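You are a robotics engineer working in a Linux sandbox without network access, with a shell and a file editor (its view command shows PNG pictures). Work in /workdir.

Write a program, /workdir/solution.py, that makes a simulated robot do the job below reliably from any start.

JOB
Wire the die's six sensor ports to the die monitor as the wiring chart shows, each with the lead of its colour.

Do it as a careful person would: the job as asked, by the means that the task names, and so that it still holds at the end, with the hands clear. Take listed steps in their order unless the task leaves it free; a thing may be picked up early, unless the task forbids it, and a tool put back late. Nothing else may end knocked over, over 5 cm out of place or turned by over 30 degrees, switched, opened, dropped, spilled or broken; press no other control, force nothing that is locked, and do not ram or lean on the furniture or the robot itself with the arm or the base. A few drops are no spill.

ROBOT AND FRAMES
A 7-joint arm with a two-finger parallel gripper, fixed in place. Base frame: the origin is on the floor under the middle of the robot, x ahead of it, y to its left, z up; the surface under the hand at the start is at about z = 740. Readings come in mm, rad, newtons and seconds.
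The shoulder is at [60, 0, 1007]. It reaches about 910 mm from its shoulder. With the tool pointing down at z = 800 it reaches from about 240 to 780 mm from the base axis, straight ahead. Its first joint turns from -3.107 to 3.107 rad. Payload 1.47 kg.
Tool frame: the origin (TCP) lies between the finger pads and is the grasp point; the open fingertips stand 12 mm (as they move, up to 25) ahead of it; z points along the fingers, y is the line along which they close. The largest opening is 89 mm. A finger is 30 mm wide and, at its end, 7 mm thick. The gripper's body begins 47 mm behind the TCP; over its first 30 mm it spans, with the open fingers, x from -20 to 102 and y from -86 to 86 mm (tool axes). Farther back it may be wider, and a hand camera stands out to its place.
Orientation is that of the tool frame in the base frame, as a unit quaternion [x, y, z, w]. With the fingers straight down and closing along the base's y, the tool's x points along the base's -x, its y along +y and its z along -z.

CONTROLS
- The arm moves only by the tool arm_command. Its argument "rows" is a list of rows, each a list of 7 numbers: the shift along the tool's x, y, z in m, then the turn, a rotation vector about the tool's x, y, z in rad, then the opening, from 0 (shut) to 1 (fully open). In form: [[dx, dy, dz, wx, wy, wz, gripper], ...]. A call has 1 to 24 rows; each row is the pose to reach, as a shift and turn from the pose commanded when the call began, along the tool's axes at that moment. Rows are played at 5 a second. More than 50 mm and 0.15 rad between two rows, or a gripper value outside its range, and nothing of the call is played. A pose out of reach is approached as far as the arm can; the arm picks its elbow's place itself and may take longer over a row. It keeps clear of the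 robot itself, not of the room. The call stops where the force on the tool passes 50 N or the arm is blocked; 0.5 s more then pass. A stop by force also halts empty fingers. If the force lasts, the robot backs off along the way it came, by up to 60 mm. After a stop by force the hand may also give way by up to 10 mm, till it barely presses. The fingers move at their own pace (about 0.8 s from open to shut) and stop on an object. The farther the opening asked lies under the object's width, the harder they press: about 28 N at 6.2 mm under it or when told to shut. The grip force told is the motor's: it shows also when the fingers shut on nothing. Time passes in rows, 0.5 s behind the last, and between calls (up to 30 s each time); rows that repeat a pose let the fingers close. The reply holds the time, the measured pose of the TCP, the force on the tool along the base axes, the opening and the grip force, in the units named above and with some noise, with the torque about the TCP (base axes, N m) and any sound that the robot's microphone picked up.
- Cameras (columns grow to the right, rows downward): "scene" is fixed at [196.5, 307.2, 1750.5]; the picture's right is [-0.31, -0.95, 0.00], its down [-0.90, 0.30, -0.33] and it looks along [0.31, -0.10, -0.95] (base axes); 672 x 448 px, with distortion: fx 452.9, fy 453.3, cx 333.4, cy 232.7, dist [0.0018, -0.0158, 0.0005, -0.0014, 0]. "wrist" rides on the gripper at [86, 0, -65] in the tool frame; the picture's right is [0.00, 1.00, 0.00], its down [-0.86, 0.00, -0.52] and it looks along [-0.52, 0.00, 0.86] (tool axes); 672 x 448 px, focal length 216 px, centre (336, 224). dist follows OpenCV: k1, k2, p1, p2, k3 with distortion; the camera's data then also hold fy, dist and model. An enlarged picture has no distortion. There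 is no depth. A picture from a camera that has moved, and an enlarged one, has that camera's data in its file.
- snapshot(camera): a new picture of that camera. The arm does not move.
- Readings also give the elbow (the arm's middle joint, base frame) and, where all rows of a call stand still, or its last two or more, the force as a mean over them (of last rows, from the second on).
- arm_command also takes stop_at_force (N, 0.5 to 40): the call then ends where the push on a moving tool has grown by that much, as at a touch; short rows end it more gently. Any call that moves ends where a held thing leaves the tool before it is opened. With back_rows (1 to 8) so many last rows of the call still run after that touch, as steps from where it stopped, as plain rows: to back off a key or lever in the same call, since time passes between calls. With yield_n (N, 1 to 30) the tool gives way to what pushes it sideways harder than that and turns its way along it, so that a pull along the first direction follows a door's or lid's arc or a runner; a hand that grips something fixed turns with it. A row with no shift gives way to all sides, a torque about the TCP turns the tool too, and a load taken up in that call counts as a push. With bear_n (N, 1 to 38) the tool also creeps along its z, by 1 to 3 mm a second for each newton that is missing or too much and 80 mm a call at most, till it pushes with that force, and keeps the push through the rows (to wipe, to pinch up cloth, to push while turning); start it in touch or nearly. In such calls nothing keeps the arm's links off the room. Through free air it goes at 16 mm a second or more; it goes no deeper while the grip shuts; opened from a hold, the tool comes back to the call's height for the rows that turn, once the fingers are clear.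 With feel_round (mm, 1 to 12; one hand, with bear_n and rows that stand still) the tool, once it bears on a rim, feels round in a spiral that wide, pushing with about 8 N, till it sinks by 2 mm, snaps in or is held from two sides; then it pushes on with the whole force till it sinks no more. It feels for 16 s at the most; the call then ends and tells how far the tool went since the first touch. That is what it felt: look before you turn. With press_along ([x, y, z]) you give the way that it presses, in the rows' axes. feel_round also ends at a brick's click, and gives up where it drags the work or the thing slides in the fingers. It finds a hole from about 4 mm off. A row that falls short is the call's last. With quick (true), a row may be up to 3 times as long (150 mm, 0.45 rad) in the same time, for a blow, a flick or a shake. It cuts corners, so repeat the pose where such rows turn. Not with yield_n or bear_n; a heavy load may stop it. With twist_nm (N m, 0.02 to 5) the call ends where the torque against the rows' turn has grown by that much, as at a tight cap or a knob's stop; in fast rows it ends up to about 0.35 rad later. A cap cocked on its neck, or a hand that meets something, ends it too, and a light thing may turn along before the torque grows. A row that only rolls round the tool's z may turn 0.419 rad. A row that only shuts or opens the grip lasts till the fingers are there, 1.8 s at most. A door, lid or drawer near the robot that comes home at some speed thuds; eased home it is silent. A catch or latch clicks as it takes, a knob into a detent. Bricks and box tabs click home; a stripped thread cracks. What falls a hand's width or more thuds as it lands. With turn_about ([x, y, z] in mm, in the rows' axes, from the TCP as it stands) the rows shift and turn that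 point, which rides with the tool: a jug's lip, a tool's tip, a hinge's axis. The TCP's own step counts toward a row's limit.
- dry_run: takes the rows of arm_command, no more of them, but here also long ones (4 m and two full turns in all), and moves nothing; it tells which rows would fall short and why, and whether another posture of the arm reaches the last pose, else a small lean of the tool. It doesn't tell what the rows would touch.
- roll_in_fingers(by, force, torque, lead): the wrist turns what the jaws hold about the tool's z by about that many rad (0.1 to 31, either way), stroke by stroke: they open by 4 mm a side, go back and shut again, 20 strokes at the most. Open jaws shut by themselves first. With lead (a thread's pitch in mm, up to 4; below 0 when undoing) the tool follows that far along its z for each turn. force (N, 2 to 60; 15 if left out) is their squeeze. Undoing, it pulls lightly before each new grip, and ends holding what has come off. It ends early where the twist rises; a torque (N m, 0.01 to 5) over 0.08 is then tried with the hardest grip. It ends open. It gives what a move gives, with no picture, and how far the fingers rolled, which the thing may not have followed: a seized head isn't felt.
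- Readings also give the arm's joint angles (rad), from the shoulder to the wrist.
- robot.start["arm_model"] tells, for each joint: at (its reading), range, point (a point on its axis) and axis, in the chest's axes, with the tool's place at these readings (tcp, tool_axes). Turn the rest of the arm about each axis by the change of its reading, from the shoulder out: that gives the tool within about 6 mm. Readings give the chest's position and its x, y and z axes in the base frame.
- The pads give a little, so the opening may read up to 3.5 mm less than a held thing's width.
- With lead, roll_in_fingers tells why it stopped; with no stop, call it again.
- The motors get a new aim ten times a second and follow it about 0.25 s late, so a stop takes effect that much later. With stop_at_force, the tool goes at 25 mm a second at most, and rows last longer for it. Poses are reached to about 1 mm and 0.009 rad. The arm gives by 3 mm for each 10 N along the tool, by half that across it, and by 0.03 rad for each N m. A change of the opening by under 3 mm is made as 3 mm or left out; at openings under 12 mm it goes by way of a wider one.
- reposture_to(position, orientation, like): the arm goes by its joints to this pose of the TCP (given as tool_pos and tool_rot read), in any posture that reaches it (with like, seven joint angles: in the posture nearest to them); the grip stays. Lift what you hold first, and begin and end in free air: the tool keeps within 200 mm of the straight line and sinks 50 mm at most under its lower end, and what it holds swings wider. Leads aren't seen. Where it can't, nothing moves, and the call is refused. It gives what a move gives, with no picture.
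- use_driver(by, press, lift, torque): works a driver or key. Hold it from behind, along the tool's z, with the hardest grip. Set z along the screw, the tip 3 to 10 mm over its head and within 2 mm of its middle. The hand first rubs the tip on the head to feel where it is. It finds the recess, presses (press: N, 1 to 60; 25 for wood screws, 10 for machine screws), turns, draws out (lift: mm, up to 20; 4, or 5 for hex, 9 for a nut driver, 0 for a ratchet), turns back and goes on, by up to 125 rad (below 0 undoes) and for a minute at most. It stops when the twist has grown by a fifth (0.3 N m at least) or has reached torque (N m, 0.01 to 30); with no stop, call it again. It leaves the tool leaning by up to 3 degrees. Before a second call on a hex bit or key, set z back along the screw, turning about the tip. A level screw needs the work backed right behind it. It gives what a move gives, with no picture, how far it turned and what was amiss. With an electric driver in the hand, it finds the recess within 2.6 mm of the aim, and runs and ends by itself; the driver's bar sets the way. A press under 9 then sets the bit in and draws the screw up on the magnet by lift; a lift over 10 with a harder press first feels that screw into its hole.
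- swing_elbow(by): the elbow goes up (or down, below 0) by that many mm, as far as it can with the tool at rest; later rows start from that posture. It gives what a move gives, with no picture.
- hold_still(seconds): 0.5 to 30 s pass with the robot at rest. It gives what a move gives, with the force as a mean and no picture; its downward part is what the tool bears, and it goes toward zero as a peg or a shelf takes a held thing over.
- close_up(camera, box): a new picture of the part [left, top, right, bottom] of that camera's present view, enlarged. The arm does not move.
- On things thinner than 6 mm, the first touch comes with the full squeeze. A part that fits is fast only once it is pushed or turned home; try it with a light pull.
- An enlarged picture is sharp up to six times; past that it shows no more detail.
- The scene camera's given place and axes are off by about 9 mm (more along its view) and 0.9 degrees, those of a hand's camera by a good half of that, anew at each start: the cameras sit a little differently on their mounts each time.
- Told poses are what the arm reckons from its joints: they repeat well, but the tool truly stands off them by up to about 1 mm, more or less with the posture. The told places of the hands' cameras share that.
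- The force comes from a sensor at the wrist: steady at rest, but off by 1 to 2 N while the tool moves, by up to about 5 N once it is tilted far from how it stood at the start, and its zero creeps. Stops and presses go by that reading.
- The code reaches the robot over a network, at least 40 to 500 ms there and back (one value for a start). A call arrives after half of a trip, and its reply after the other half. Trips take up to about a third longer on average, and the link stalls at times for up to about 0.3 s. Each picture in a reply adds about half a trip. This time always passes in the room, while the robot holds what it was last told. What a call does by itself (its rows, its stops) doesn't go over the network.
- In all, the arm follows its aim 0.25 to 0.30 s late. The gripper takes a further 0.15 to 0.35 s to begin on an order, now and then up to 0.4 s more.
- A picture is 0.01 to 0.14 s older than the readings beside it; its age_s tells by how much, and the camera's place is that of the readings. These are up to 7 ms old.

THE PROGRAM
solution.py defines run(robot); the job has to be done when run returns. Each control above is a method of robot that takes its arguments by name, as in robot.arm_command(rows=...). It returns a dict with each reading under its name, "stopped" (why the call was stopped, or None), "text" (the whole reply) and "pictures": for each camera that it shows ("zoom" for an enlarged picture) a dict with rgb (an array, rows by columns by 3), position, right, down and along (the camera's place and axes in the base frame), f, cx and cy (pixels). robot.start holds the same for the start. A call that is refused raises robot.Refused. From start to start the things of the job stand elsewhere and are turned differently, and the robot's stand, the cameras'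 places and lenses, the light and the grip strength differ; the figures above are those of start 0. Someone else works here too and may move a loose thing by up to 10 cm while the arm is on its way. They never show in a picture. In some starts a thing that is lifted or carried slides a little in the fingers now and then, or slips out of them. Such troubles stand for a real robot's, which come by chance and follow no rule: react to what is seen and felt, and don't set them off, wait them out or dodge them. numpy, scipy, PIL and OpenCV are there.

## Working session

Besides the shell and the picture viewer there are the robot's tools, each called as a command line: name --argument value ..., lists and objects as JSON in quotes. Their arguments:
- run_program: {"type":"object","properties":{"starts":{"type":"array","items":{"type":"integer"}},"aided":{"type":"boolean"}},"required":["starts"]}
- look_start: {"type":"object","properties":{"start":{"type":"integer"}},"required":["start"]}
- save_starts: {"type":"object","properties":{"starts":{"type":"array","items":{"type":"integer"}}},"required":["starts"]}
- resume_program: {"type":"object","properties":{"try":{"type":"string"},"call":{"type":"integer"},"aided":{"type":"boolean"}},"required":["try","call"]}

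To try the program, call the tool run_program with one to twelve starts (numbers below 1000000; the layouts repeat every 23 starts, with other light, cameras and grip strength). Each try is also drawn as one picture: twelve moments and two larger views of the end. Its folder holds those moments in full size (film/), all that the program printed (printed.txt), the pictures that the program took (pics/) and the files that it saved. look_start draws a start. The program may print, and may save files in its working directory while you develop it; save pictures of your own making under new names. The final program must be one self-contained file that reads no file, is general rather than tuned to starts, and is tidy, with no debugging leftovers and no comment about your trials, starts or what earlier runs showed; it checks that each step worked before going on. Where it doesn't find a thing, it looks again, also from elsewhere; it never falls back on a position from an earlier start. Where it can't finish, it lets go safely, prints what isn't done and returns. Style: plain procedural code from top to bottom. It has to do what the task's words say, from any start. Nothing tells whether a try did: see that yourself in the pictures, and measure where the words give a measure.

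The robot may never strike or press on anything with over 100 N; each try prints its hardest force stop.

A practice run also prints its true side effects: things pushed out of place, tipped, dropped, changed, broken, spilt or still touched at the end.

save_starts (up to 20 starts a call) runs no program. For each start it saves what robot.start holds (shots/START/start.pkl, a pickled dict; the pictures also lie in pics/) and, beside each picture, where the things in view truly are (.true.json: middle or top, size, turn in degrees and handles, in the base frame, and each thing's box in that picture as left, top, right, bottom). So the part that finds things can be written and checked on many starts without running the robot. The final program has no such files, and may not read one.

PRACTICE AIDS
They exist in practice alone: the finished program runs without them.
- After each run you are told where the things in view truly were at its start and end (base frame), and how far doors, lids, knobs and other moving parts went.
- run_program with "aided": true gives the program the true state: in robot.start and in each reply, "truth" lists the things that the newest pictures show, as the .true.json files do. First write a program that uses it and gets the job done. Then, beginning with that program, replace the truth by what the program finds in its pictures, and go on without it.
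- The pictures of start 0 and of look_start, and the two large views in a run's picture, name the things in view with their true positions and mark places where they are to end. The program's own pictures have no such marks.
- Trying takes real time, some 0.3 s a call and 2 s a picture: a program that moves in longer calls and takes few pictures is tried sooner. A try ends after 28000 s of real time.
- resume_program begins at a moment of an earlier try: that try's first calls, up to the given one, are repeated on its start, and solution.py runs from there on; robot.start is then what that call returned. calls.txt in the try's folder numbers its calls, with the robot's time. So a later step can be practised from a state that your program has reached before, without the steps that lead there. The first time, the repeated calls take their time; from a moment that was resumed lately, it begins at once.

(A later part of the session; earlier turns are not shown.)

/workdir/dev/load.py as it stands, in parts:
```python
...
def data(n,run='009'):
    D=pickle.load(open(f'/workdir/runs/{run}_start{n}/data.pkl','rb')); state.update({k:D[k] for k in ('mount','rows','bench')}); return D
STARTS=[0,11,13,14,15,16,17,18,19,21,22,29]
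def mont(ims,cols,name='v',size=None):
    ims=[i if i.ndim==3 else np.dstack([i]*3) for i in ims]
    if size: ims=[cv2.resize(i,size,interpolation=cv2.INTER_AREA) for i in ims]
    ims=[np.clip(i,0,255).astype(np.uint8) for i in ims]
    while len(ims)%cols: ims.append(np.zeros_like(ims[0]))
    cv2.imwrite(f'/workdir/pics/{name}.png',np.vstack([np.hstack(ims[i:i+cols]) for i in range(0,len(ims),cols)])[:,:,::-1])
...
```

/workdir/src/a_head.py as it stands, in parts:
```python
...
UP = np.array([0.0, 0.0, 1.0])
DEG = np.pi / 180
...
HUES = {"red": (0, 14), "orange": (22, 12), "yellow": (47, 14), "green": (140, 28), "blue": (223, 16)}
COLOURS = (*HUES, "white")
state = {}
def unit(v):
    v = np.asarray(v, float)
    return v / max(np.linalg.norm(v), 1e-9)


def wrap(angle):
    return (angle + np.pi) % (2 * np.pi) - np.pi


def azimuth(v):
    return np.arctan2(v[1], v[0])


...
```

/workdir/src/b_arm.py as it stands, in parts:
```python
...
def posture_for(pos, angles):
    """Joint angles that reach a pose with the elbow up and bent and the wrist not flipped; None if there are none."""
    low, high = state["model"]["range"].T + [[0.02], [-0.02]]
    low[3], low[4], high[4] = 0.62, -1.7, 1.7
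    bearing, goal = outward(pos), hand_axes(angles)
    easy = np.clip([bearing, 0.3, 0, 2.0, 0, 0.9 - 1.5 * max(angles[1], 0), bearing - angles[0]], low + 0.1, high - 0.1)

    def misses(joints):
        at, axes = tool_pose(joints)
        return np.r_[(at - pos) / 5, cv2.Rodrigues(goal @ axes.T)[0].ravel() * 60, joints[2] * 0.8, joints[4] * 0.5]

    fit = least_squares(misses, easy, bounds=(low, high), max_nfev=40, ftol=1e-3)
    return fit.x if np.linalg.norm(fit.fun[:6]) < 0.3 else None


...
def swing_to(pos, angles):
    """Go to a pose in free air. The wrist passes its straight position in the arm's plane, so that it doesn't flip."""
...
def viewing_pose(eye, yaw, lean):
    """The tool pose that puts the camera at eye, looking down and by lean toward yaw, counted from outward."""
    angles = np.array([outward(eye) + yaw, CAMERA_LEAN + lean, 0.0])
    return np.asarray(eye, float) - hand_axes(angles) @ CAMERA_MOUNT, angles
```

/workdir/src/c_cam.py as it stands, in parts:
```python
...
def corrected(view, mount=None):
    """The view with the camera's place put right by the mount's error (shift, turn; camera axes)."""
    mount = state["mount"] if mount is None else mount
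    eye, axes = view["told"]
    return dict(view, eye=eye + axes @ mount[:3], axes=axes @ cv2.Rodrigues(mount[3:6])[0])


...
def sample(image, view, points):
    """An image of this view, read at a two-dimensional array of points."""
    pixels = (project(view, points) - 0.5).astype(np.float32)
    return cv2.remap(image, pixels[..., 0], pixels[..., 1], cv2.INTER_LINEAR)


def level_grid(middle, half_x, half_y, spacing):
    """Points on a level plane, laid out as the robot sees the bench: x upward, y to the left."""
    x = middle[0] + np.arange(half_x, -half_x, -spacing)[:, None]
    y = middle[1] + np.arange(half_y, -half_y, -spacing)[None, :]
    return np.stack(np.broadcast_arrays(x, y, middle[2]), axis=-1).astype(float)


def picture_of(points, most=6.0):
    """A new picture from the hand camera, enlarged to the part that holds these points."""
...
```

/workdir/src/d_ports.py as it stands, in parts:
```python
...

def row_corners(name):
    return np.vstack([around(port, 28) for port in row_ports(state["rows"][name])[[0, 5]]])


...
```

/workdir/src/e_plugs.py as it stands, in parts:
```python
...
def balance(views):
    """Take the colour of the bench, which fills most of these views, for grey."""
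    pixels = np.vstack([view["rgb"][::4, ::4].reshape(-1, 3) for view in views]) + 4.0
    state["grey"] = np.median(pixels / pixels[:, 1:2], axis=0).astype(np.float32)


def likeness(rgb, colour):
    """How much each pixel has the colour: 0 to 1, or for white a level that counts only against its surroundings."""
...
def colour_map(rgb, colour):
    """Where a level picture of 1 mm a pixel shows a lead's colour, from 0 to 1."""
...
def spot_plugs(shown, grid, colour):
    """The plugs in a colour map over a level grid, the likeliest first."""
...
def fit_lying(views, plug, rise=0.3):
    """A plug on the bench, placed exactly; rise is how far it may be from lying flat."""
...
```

```bash
cd /workdir && sed -i 's/0.9 - 1.5 \* max(angles\[1\], 0), bearing - angles\[0\]\], low + 0.1, high - 0.1)/0.7 - 1.5 * angles[1] * np.cos(twist), twist], low + 0.1, high - 0.1)/; s/    bearing, goal = outward(pos), hand_axes(angles)/    bearing, twist, goal = outward(pos), outward(pos) - angles[0], hand_axes(angles)/' src/b_arm.py
cat > src/f_chart.py <<'E'
# ---------------------------------------------------------------- the chart

def glyph(mask):
    """The ink of one character, brought to a common size and contrast."""
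    x, y, width, height = cv2.boundingRect(mask.astype(np.uint8))
    ink = cv2.resize(mask[y:y + height, x:x + width].astype(np.float32), (16, 24), interpolation=cv2.INTER_AREA)
    ink = cv2.GaussianBlur(ink, (0, 0), 1.2).ravel()
    return unit(ink - ink.mean())


def recognise(masks, characters):
    """Which of the characters each mask shows, none of them twice, and the poorest match."""
    models = []
    for character in characters:
        drawn = cv2.putText(np.zeros((120, 120), np.uint8), character, (20, 95), cv2.FONT_HERSHEY_SIMPLEX, 3, 1, 11)
        if character == "1":
            drawn[90:101, 30:85] = 1
        models.append(glyph(drawn > 0))
    match = np.array([glyph(mask) for mask in masks]) @ np.transpose(models)
    rows, columns = linear_sum_assignment(-match)
    return list(columns), match[rows, columns].min()


def find_swatch(face, paper, colour):
    """The middle, the way along and the size of the chart's patch of one colour; None if it isn't seen."""
    mask = cv2.morphologyEx((likeness(face, colour) > 0.5).astype(np.uint8), cv2.MORPH_OPEN, np.ones((2, 2)))
    for outline in sorted(cv2.findContours(mask, cv2.RETR_EXTERNAL, cv2.CHAIN_APPROX_SIMPLE)[0],
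                          key=cv2.contourArea, reverse=True)[:8]:
        corners = cv2.boxPoints(cv2.minAreaRect(outline))
        short, long = sorted([corners[1] - corners[0], corners[2] - corners[1]], key=np.linalg.norm)
        height, width, middle = np.linalg.norm(short), np.linalg.norm(long), corners.mean(axis=0)
        beside = middle + np.outer([-0.75, -0.65, 0.65, 0.75], long)
        if (height > 15 and 2.5 < width / height < 6 and cv2.contourArea(outline) > 0.6 * width * height
                and ndimage.map_coordinates(paper, beside.T[::-1], order=0).all()):
            return middle, unit(long) * np.sign(long[0]), width, height
    return None


def chart_in(view):
    """The wiring in a view of the chart, as colour: (die port, monitor port); None if it can't be read."""
    foot = boxes_middle() * [1, 1, 0] + [130, 0, state["bench"]]
    grid = (foot + np.arange(380, 0, -0.7)[:, None, None] * np.array([0.2, 0, 1])
            + np.arange(380, -380, -0.7)[None, :, None] * np.array([0, 1, 0]))
    face = sample(view["rgb"], view, grid)
    pale = face.min(axis=2)
    level = cv2.morphologyEx(pale, cv2.MORPH_CLOSE, np.ones((21, 21)))
    paper = level > 0.55 * np.percentile(level, 97)
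    _, labels, stats, middles = cv2.connectedComponentsWithStats(((pale < 0.6 * level) & paper).astype(np.uint8))
    letters, digits = [], []
    for colour in HUES:
        swatch = find_swatch(face, paper, colour)
        if swatch is None:
            return None
        middle, way, width, height = swatch
        along, across = ((middles - middle) @ [way, [-way[1], way[0]]]).T[0], (middles - middle) @ [-way[1], way[0]]
        along = (middles - middle) @ way / width
        large = ((np.abs(across) < 0.65 * height) & (np.abs(stats[:, 3] / height - 1) < 0.35)
                 & (stats[:, 2] > 0.3 * height) & (stats[:, 2] < 1.4 * height))
        left = np.flatnonzero(large & (along > -2.5) & (along < -1))
        right = np.flatnonzero(large & (along > 0.6) & (along < 1.5))
        if not len(left) or not len(right):
            return None
        letters.append(labels == left[along[left].argmin()])
        digits.append(labels == right[along[right].argmin()])
    (die, letter_match), (monitor, digit_match) = recognise(letters, "ABCDEF"), recognise(digits, "123456")
    if min(letter_match, digit_match) < 0.3:
        return None
    return {colour: {"die": int(a), "monitor": int(b)} for colour, a, b in
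            zip(COLOURS, die + [15 - sum(die)], monitor + [15 - sum(monitor)])}


E
sed -i '/along, across = ((middles/c\        across = (middles - middle) @ [-way[1], way[0]]' src/f_chart.py
python3 - <<'E'
s=open('/workdir/src/d_ports.py').read()
s=s.replace('def row_corners(name):','''def boxes_middle():
    return np.mean([row[:3] for row in state["rows"].values()], axis=0)


def row_corners(name):''')
open('/workdir/src/d_ports.py','w').write(s)
E
cat > /tmp/a.py <<'E'
exec(open('/workdir/dev/load.py').read())
r0=recognise
def recognise(m,c):
    r=r0(m,c); print('   ',''.join(c[i] for i in r[0]),round(r[1],2),end=''); return r
for run,L in (('012',[0,2,3,4,5,6,7,8,9,10,11]),('009',STARTS)):
  for n in L:
    D=data(n,run)
    balance(D['over'] if run=='012' else [v for w,t in D['over'] for v in t])
    r=chart_in(D['chart'][0] if run=='012' else D['chart'][0][1]); print('  ',run,n,r is not None)
E
python3 /tmp/a.py
```

```text
   012 0 False
    CFADB 0.55    63421 0.72   012 2 True
    CFADB 0.57    63421 0.59   012 3 True
    CFADB 0.42    63421 0.68   012 4 True
   012 5 False
    CFADB 0.78    63421 0.55   012 6 True
    CFADB 0.62    63421 0.7   012 7 True
    CFADB 0.68    63421 0.68   012 8 True
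    CFADB 0.62    63421 0.69   012 9 True
    CFADB 0.65    63421 0.64   012 10 True
    CFADB 0.7    63421 0.67   012 11 True
    CFADB 0.65    63421 0.64   009 0 True
    CFADB 0.73    63421 0.68   009 11 True
    CFADB 0.81    63421 0.64   009 13 True
    CFADB 0.71    63421 0.66   009 14 True
    CFADB 0.67    63421 0.64   009 15 True
    CFADB 0.81    63421 0.6   009 16 True
    CFADB 0.7    63421 0.66   009 17 True
    CFADB 0.86    63421 0.56   009 18 True
    CFADB 0.83    63421 0.59   009 19 True
    CFADB 0.65    63421 0.69   009 21 True
    CFADB 0.76    63421 0.72   009 22 True
    CFADB 0.78    63421 0.61   009 29 True
```

```bash
cd /workdir && cat > /tmp/a.py <<'E'
exec(open('/workdir/dev/load.py').read())
ims=[]
for n in (0,5):
    D=data(n,'012'); balance(D['over']); view=D['chart'][0]
    foot = boxes_middle() * [1, 1, 0] + [130, 0, state["bench"]]
    grid = (foot + np.arange(380, 0, -0.7)[:, None, None] * np.array([0.2, 0, 1])
            + np.arange(380, -380, -0.7)[None, :, None] * np.array([0, 1, 0]))
    face = sample(view["rgb"], view, grid)
    pale = face.min(axis=2)
    level = cv2.morphologyEx(pale, cv2.MORPH_CLOSE, np.ones((21, 21)))
    paper = level > 0.55 * np.percentile(level, 97)
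    print([find_swatch(face,paper,c) is not None for c in HUES])
    ims+=[face,((pale < 0.6 * level) & paper)*200+paper*55]
mont(ims,2,size=(760,380))
E
python3 /tmp/a.py
```

```text
[True, True, True, False, True]
[True, True, True, True, True]Traceback (most recent call last):
  File "/tmp/a.py", line 14, in <module>
    mont(ims,2,size=(760,380))
    ~~~~^^^^^^^^^^^^^^^^^^^^^^
  File "<string>", line 12, in mont
cv2.error: OpenCV(4.12.0) /io/opencv/modules/imgproc/src/resize.cpp:4045: error: (-215:Assertion failed) func != 0 && cn <= 4 in function 'resize'
```

View /workdir/pics/v.png

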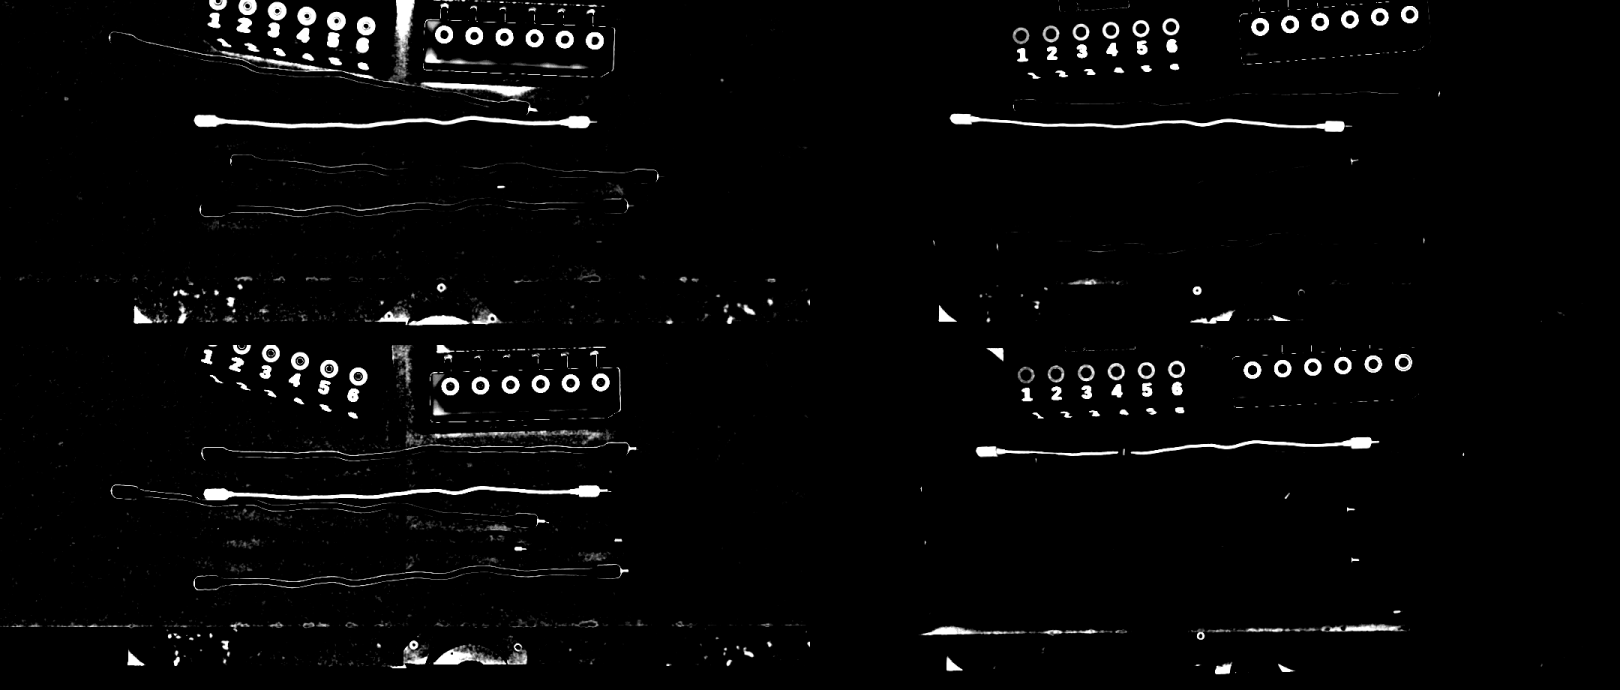

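```bash
cd /workdir && python3 - <<'E'
s=open('src/f_chart.py').read()
s=s.replace('''(likeness(face, colour) > 0.5).astype(np.uint8), cv2.MORPH_OPEN, np.ones((2, 2)))''','''(likeness(face, colour) > 0.4).astype(np.uint8), cv2.MORPH_CLOSE, np.ones((5, 5)))''')
a=s.index('def chart_in(')
s=s[:a]+'''def chart_in(view):
    """The wiring that a view shows (None if it can't be read) and the places of the patches that it shows.

    The wiring holds the index of the die's and the monitor's port for each colour.
    The white lead's patch looks like the paper, so it takes the two ports that are left.
    """
    foot = boxes_middle() * [1, 1, 0] + [130, 0, state["bench"]]
    grid = (foot + np.arange(380, 0, -0.7)[:, None, None] * np.array([0.2, 0, 1])
            + np.arange(380, -380, -0.7)[None, :, None] * np.array([0, 1, 0]))
    face = sample(view["rgb"], view, grid)
    pale = face.min(axis=2)
    level = cv2.morphologyEx(pale, cv2.MORPH_CLOSE, np.ones((21, 21)))
    paper = level > 0.5 * np.percentile(level, 97)
    _, labels, stats, middles = cv2.connectedComponentsWithStats(((pale < 0.6 * level) & paper).astype(np.uint8))
    letters, digits, patches = [], [], []
    for middle, way, width, height in filter(None, (find_swatch(face, paper, colour) for colour in HUES)):
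        patches.append(grid[int(middle[1]), int(middle[0])])
        along, across = (middles - middle) @ way / width, (middles - middle) @ [-way[1], way[0]] / height
        wide, tall = stats[:, 2] / height, stats[:, 3] / height
        large = (np.abs(across) < 0.75) & (tall > 0.65) & (tall < 1.4) & (wide > 0.3) & (wide < 1.4)
        left = np.flatnonzero(large & (along > -2.5) & (along < -1))
        right = np.flatnonzero(large & (along > 0.6) & (along < 1.5))
        if len(left) and len(right):
            letters.append(labels == left[along[left].argmin()])
            digits.append(labels == right[along[right].argmin()])
    if len(letters) < len(HUES):
        return None, patches
    (die, letter_match), (monitor, digit_match) = recognise(letters, "ABCDEF"), recognise(digits, "123456")
    if min(letter_match, digit_match) < 0.3:
        return None, patches
    die, monitor = (ports + [i for i in range(6) if i not in ports] for ports in (die, monitor))
    return {colour: {"die": a, "monitor": b} for colour, a, b in zip(COLOURS, die, monitor)}, patches


def read_chart():
    """Look at the chart behind the boxes until two pictures give the same wiring."""
    middle, readings = boxes_middle(), []
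    for eye in ((-110, 0, 240), (-90, -70, 280), (-110, 80, 260), (-160, 0, 300)):
        if not swing_to(*viewing_pose(middle + eye, 0, 35 * DEG)):
            continue
        corners = middle + [[190, 280, 260], [190, -280, 260], [130, 0, -50]]
        for _ in range(2):
            wiring, patches = chart_in(picture_of(corners))
            if wiring and wiring in readings:
                return wiring
            readings.append(wiring)
            if patches:
                corners = np.vstack([np.add(patches, [0, 210, 45]), np.add(patches, [0, -130, -45])])
    return next(filter(None, readings[::-1]), None)


'''
s=s.replace("return list(columns), match","return columns.tolist(), match")
open('src/f_chart.py','w').write(s)
E
cat > /tmp/a.py <<'E'
exec(open('/workdir/dev/load.py').read())
for run,L in (('012',[0,2,3,4,5,6,7,8,9,10,11]),('009',STARTS)):
  for n in L:
    D=data(n,run)
    balance(D['over'] if run=='012' else [v for w,t in D['over'] for v in t])
    r,p=chart_in(D['chart'][0] if run=='012' else D['chart'][0][1]); print(n,r and ''.join('ABCDEF'[v['die']]+str(v['monitor']+1) for v in r.values()),len(p),end='; ')
print()
# near-view fits
E=[]
for n in STARTS:
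    D=data(n); balance([v for w,t in D['over'] for v in t]); rng=np.random.default_rng(n)
    for t,d,vs in D['near']:
        c=t['name'].split()[0]; C=np.array(t['centre']); v=corrected(vs[0])
        g=level_grid(np.r_[C[:2],state['bench']+7.5],70,70,1.0)
        P=spot_plugs(colour_map(sample(v['rgb'],v,g),c),g,c)
        if not P: print('none',n,c); continue
        q=fit_lying([v],P[0]); q2=fit_lying([corrected(w) for w in vs],q,4.0)
        e=[]
        for r in (q,q2):
            o=r['tip']-28*r['axis']-C; e+=[o@d,o@np.cross(UP,d),o[2],wrap(azimuth(r['axis'])-azimuth(d))/DEG,r['axis'][2]/DEG,r['share']]
        e.append(P[0]['score']); e=np.array(e)
        if np.abs(e[6:9]).max()>2.5 or abs(e[9])>3 or e[11]<.8 or C[2]>749: print(n,c,C,len(vs),e)
        if n not in(15,18) and C[2]<749: E.append(e)
E=np.array(E); print(len(E),'\n',np.median(E,0),'\n',E.std(0))
E
python3 /tmp/a.py
```

```text
0 C6F3A4D2B1E5 5; 2 C6F3A4D2B1E5 5; 3 C6F3A4D2B1E5 5; 4 C6F3A4D2B1E5 5; 5 C6F3A4D2B1E5 5; 6 C6F3A4D2B1E5 5; 7 C6F3A4D2B1E5 5; 8 C6F3A4D2B1E5 5; 9 C6F3A4D2B1E5 5; 10 C6F3A4D2B1E5 5; 11 C6F3A4D2B1E5 5; 0 C6F3A4D2B1E5 5; 11 C6F3A4D2B1E5 5; 13 C6F3A4D2B1E5 5; 14 C6F3A4D2B1E5 5; 15 C6F3A4D2B1E5 5; 16 C6F3A4D2B1E5 5; 17 C6F3A4D2B1E5 5; 18 C6F3A4D2B1E5 5; 19 C6F3A4D2B1E5 5; 21 C6F3A4D2B1E5 5; 22 C6F3A4D2B1E5 5; 29 C6F3A4D2B1E5 5; 
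0 white [591. 396. 747.] 2 [ 0.33  0.44 -0.25  0.14 -0.02  0.78  0.1   0.01 -0.04 -1.09 -6.79  0.78  1.1 ]
11 blue [503. 245. 751.] 2 [ 3.24  1.56 -4.41  2.78 -0.04  1.    1.36  1.64 -1.13  2.99 -3.67  1.    1.1 ]
11 green [447.  40. 751.] 2 [ 3.15  1.35 -4.45  4.15 -0.04  0.91  1.18  1.49 -0.87  4.49 -7.44  0.96  1.03]
15 yellow [527. 400. 747.] 2 [-3.57 -1.11  0.8   0.21 -0.02  0.83 -2.66 -0.34 -0.91  2.82 -6.42  0.7   1.1 ]
15 red [608. 405. 747.] 2 [-3.24 -0.22  0.75  0.18 -0.01  0.83 -2.    0.36 -1.39  2.07 -5.94  0.78  1.1 ]
15 green [445. 280. 748.] 2 [-3.37  0.51 -0.3   0.78 -0.02  0.83 -3.21  1.39 -0.87  3.66 -9.62  0.65  1.09]
18 blue [319. 505. 747.] 2 [ 0.01  1.18 -0.14  1.25 -0.03  0.83  0.95  1.13 -1.61  0.64 -6.16  0.04  1.1 ]
18 red [464. 117. 748.] 2 [  3.67   0.08  -1.09  -2.71  -0.02   0.83   2.91   0.06  -0.14  -3.21 -12.09   0.09   1.1 ]
18 green [419. 514. 747.] 2 [-0.06  1.24 -0.15  0.22 -0.03  0.83  1.49  1.17 -2.58 -0.57 -7.59  0.04  1.09]
18 green [396.  16. 747.] 2 [ 3.98 -0.21 -0.18  0.52 -0.02  0.83  6.41 -0.34 -3.69 -0.27 -6.13  0.04  1.08]
18 white [483. 480. 747.] 2 [-0.48  0.68 -0.11  3.64 -0.02  0.83  1.43  0.74 -1.03  5.03 20.64  0.13  1.1 ]
18 white [530. -21. 747.] 2 [ 4.15 -0.36 -0.09 -0.05 -0.03  0.83  4.49 -0.37 -0.64 -0.43 -8.93  0.22  1.07]
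19 yellow [451. 608. 747.] 2 [ 1.37 -1.49 -0.05 -0.18 -0.02  0.83  1.07 -1.83  0.51 -0.83 -7.27  0.78  1.1 ]
21 green [440. 273. 747.] 2 [-0.61  0.6  -0.1  13.75 -0.02  0.83  0.64  0.73 -1.15 12.73 -6.32  1.    1.1 ]
21 green [ 481. -229.  747.] 2 [ 0.29 -1.34 -0.13  2.89 -0.02  0.83  2.15 -1.25 -1.75  3.37 -3.6   0.96  1.07]
52 
 [ 0.15  0.17 -0.06  0.02 -0.02  0.83  0.71  0.22 -0.42 -0.02 -5.34  1.    1.1 ] 
 [0.99 0.84 0.84 1.99 0.   0.02 0.78 0.86 0.54 1.93 1.07 0.06 0.03]
```

```bash
cd /workdir && cat > /tmp/a.py <<'E'
exec(open('/workdir/dev/load.py').read())
I=[]
for n in (0,11,13,14,16,17,22,29):
    D=data(n); balance([v for w,t in D['over'] for v in t])
    for t,d,vs in D['near'][:4]:
        if t['centre'][2]<748 and len(vs)==2: I.append((t,d,[corrected(w) for w in vs],state['grey'],state['bench']))
for BODY_START,BODY_END,PLUG_RADIUS in ((21,45,7.5),(21,44,7.5),(21,43,7.5),(20.5,44,7.5),(21,44,7.3),(21,44,7.7)):
    E=[]
    for t,d,vs,state['grey'],b in I:
        C=np.array(t['centre']); C[2]=b+7.5
        p=dict(colour=t['name'].split()[0],tip=C+28*d,axis=d); e=[]
        for r in (fit_lying(vs[:1],p),fit_lying(vs,p,4.0),fit_lying(vs[1:],p,4.0)):
            o=r['tip']-28*r['axis']-C; e+=[o@d,o[2],r['axis'][2]/DEG,r['share']]
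        E.append(e)
    print(BODY_START,BODY_END,PLUG_RADIUS,np.median(E,0),np.std(E,0))
E
python3 /tmp/a.py
```

```text
21 45 7.5 [-0.16  0.07  0.03  0.96  0.38 -0.39  2.    1.    0.24 -0.9   1.81  1.  ] [1.1  0.06 0.01 0.07 0.77 1.18 1.01 0.03 1.25 1.15 0.97 0.01]
21 44 7.5 [-0.05  0.02  0.01  0.83  0.65 -1.02  6.51  1.   -0.67 -0.43  5.16  1.  ] [1.12 0.03 0.   0.02 1.08 1.26 1.56 0.04 1.26 1.13 1.25 0.02]
21 43 7.5 [ 0.01 -0.01  0.    0.83  0.9  -1.01  5.48  0.83 -1.81  0.45  9.28  1.  ] [1.13 0.03 0.01 0.02 0.82 1.09 3.25 0.05 1.11 1.07 1.33 0.02]
20.5 44 7.5 [-0.61  0.05  0.02  0.83 -0.16 -0.72  4.19  1.   -0.72 -0.72  3.31  1.  ] [1.13 0.03 0.01 0.05 0.84 1.19 1.13 0.03 1.24 1.14 1.11 0.02]
21 44 7.3 [ 0.06  0.1   0.02  0.83 -1.79  0.04  6.19  1.   -3.21  1.64  3.34  1.  ] [1.11 0.03 0.   0.01 1.4  1.35 1.4  0.03 1.27 1.1  1.15 0.02]
21 44 7.7 [-0.25 -0.01  0.01  0.83  1.09 -1.34  5.    1.    1.82 -2.26  7.03  1.  ] [1.14 0.01 0.01 0.05 0.77 1.21 1.63 0.07 1.17 1.22 1.37 0.02]
```

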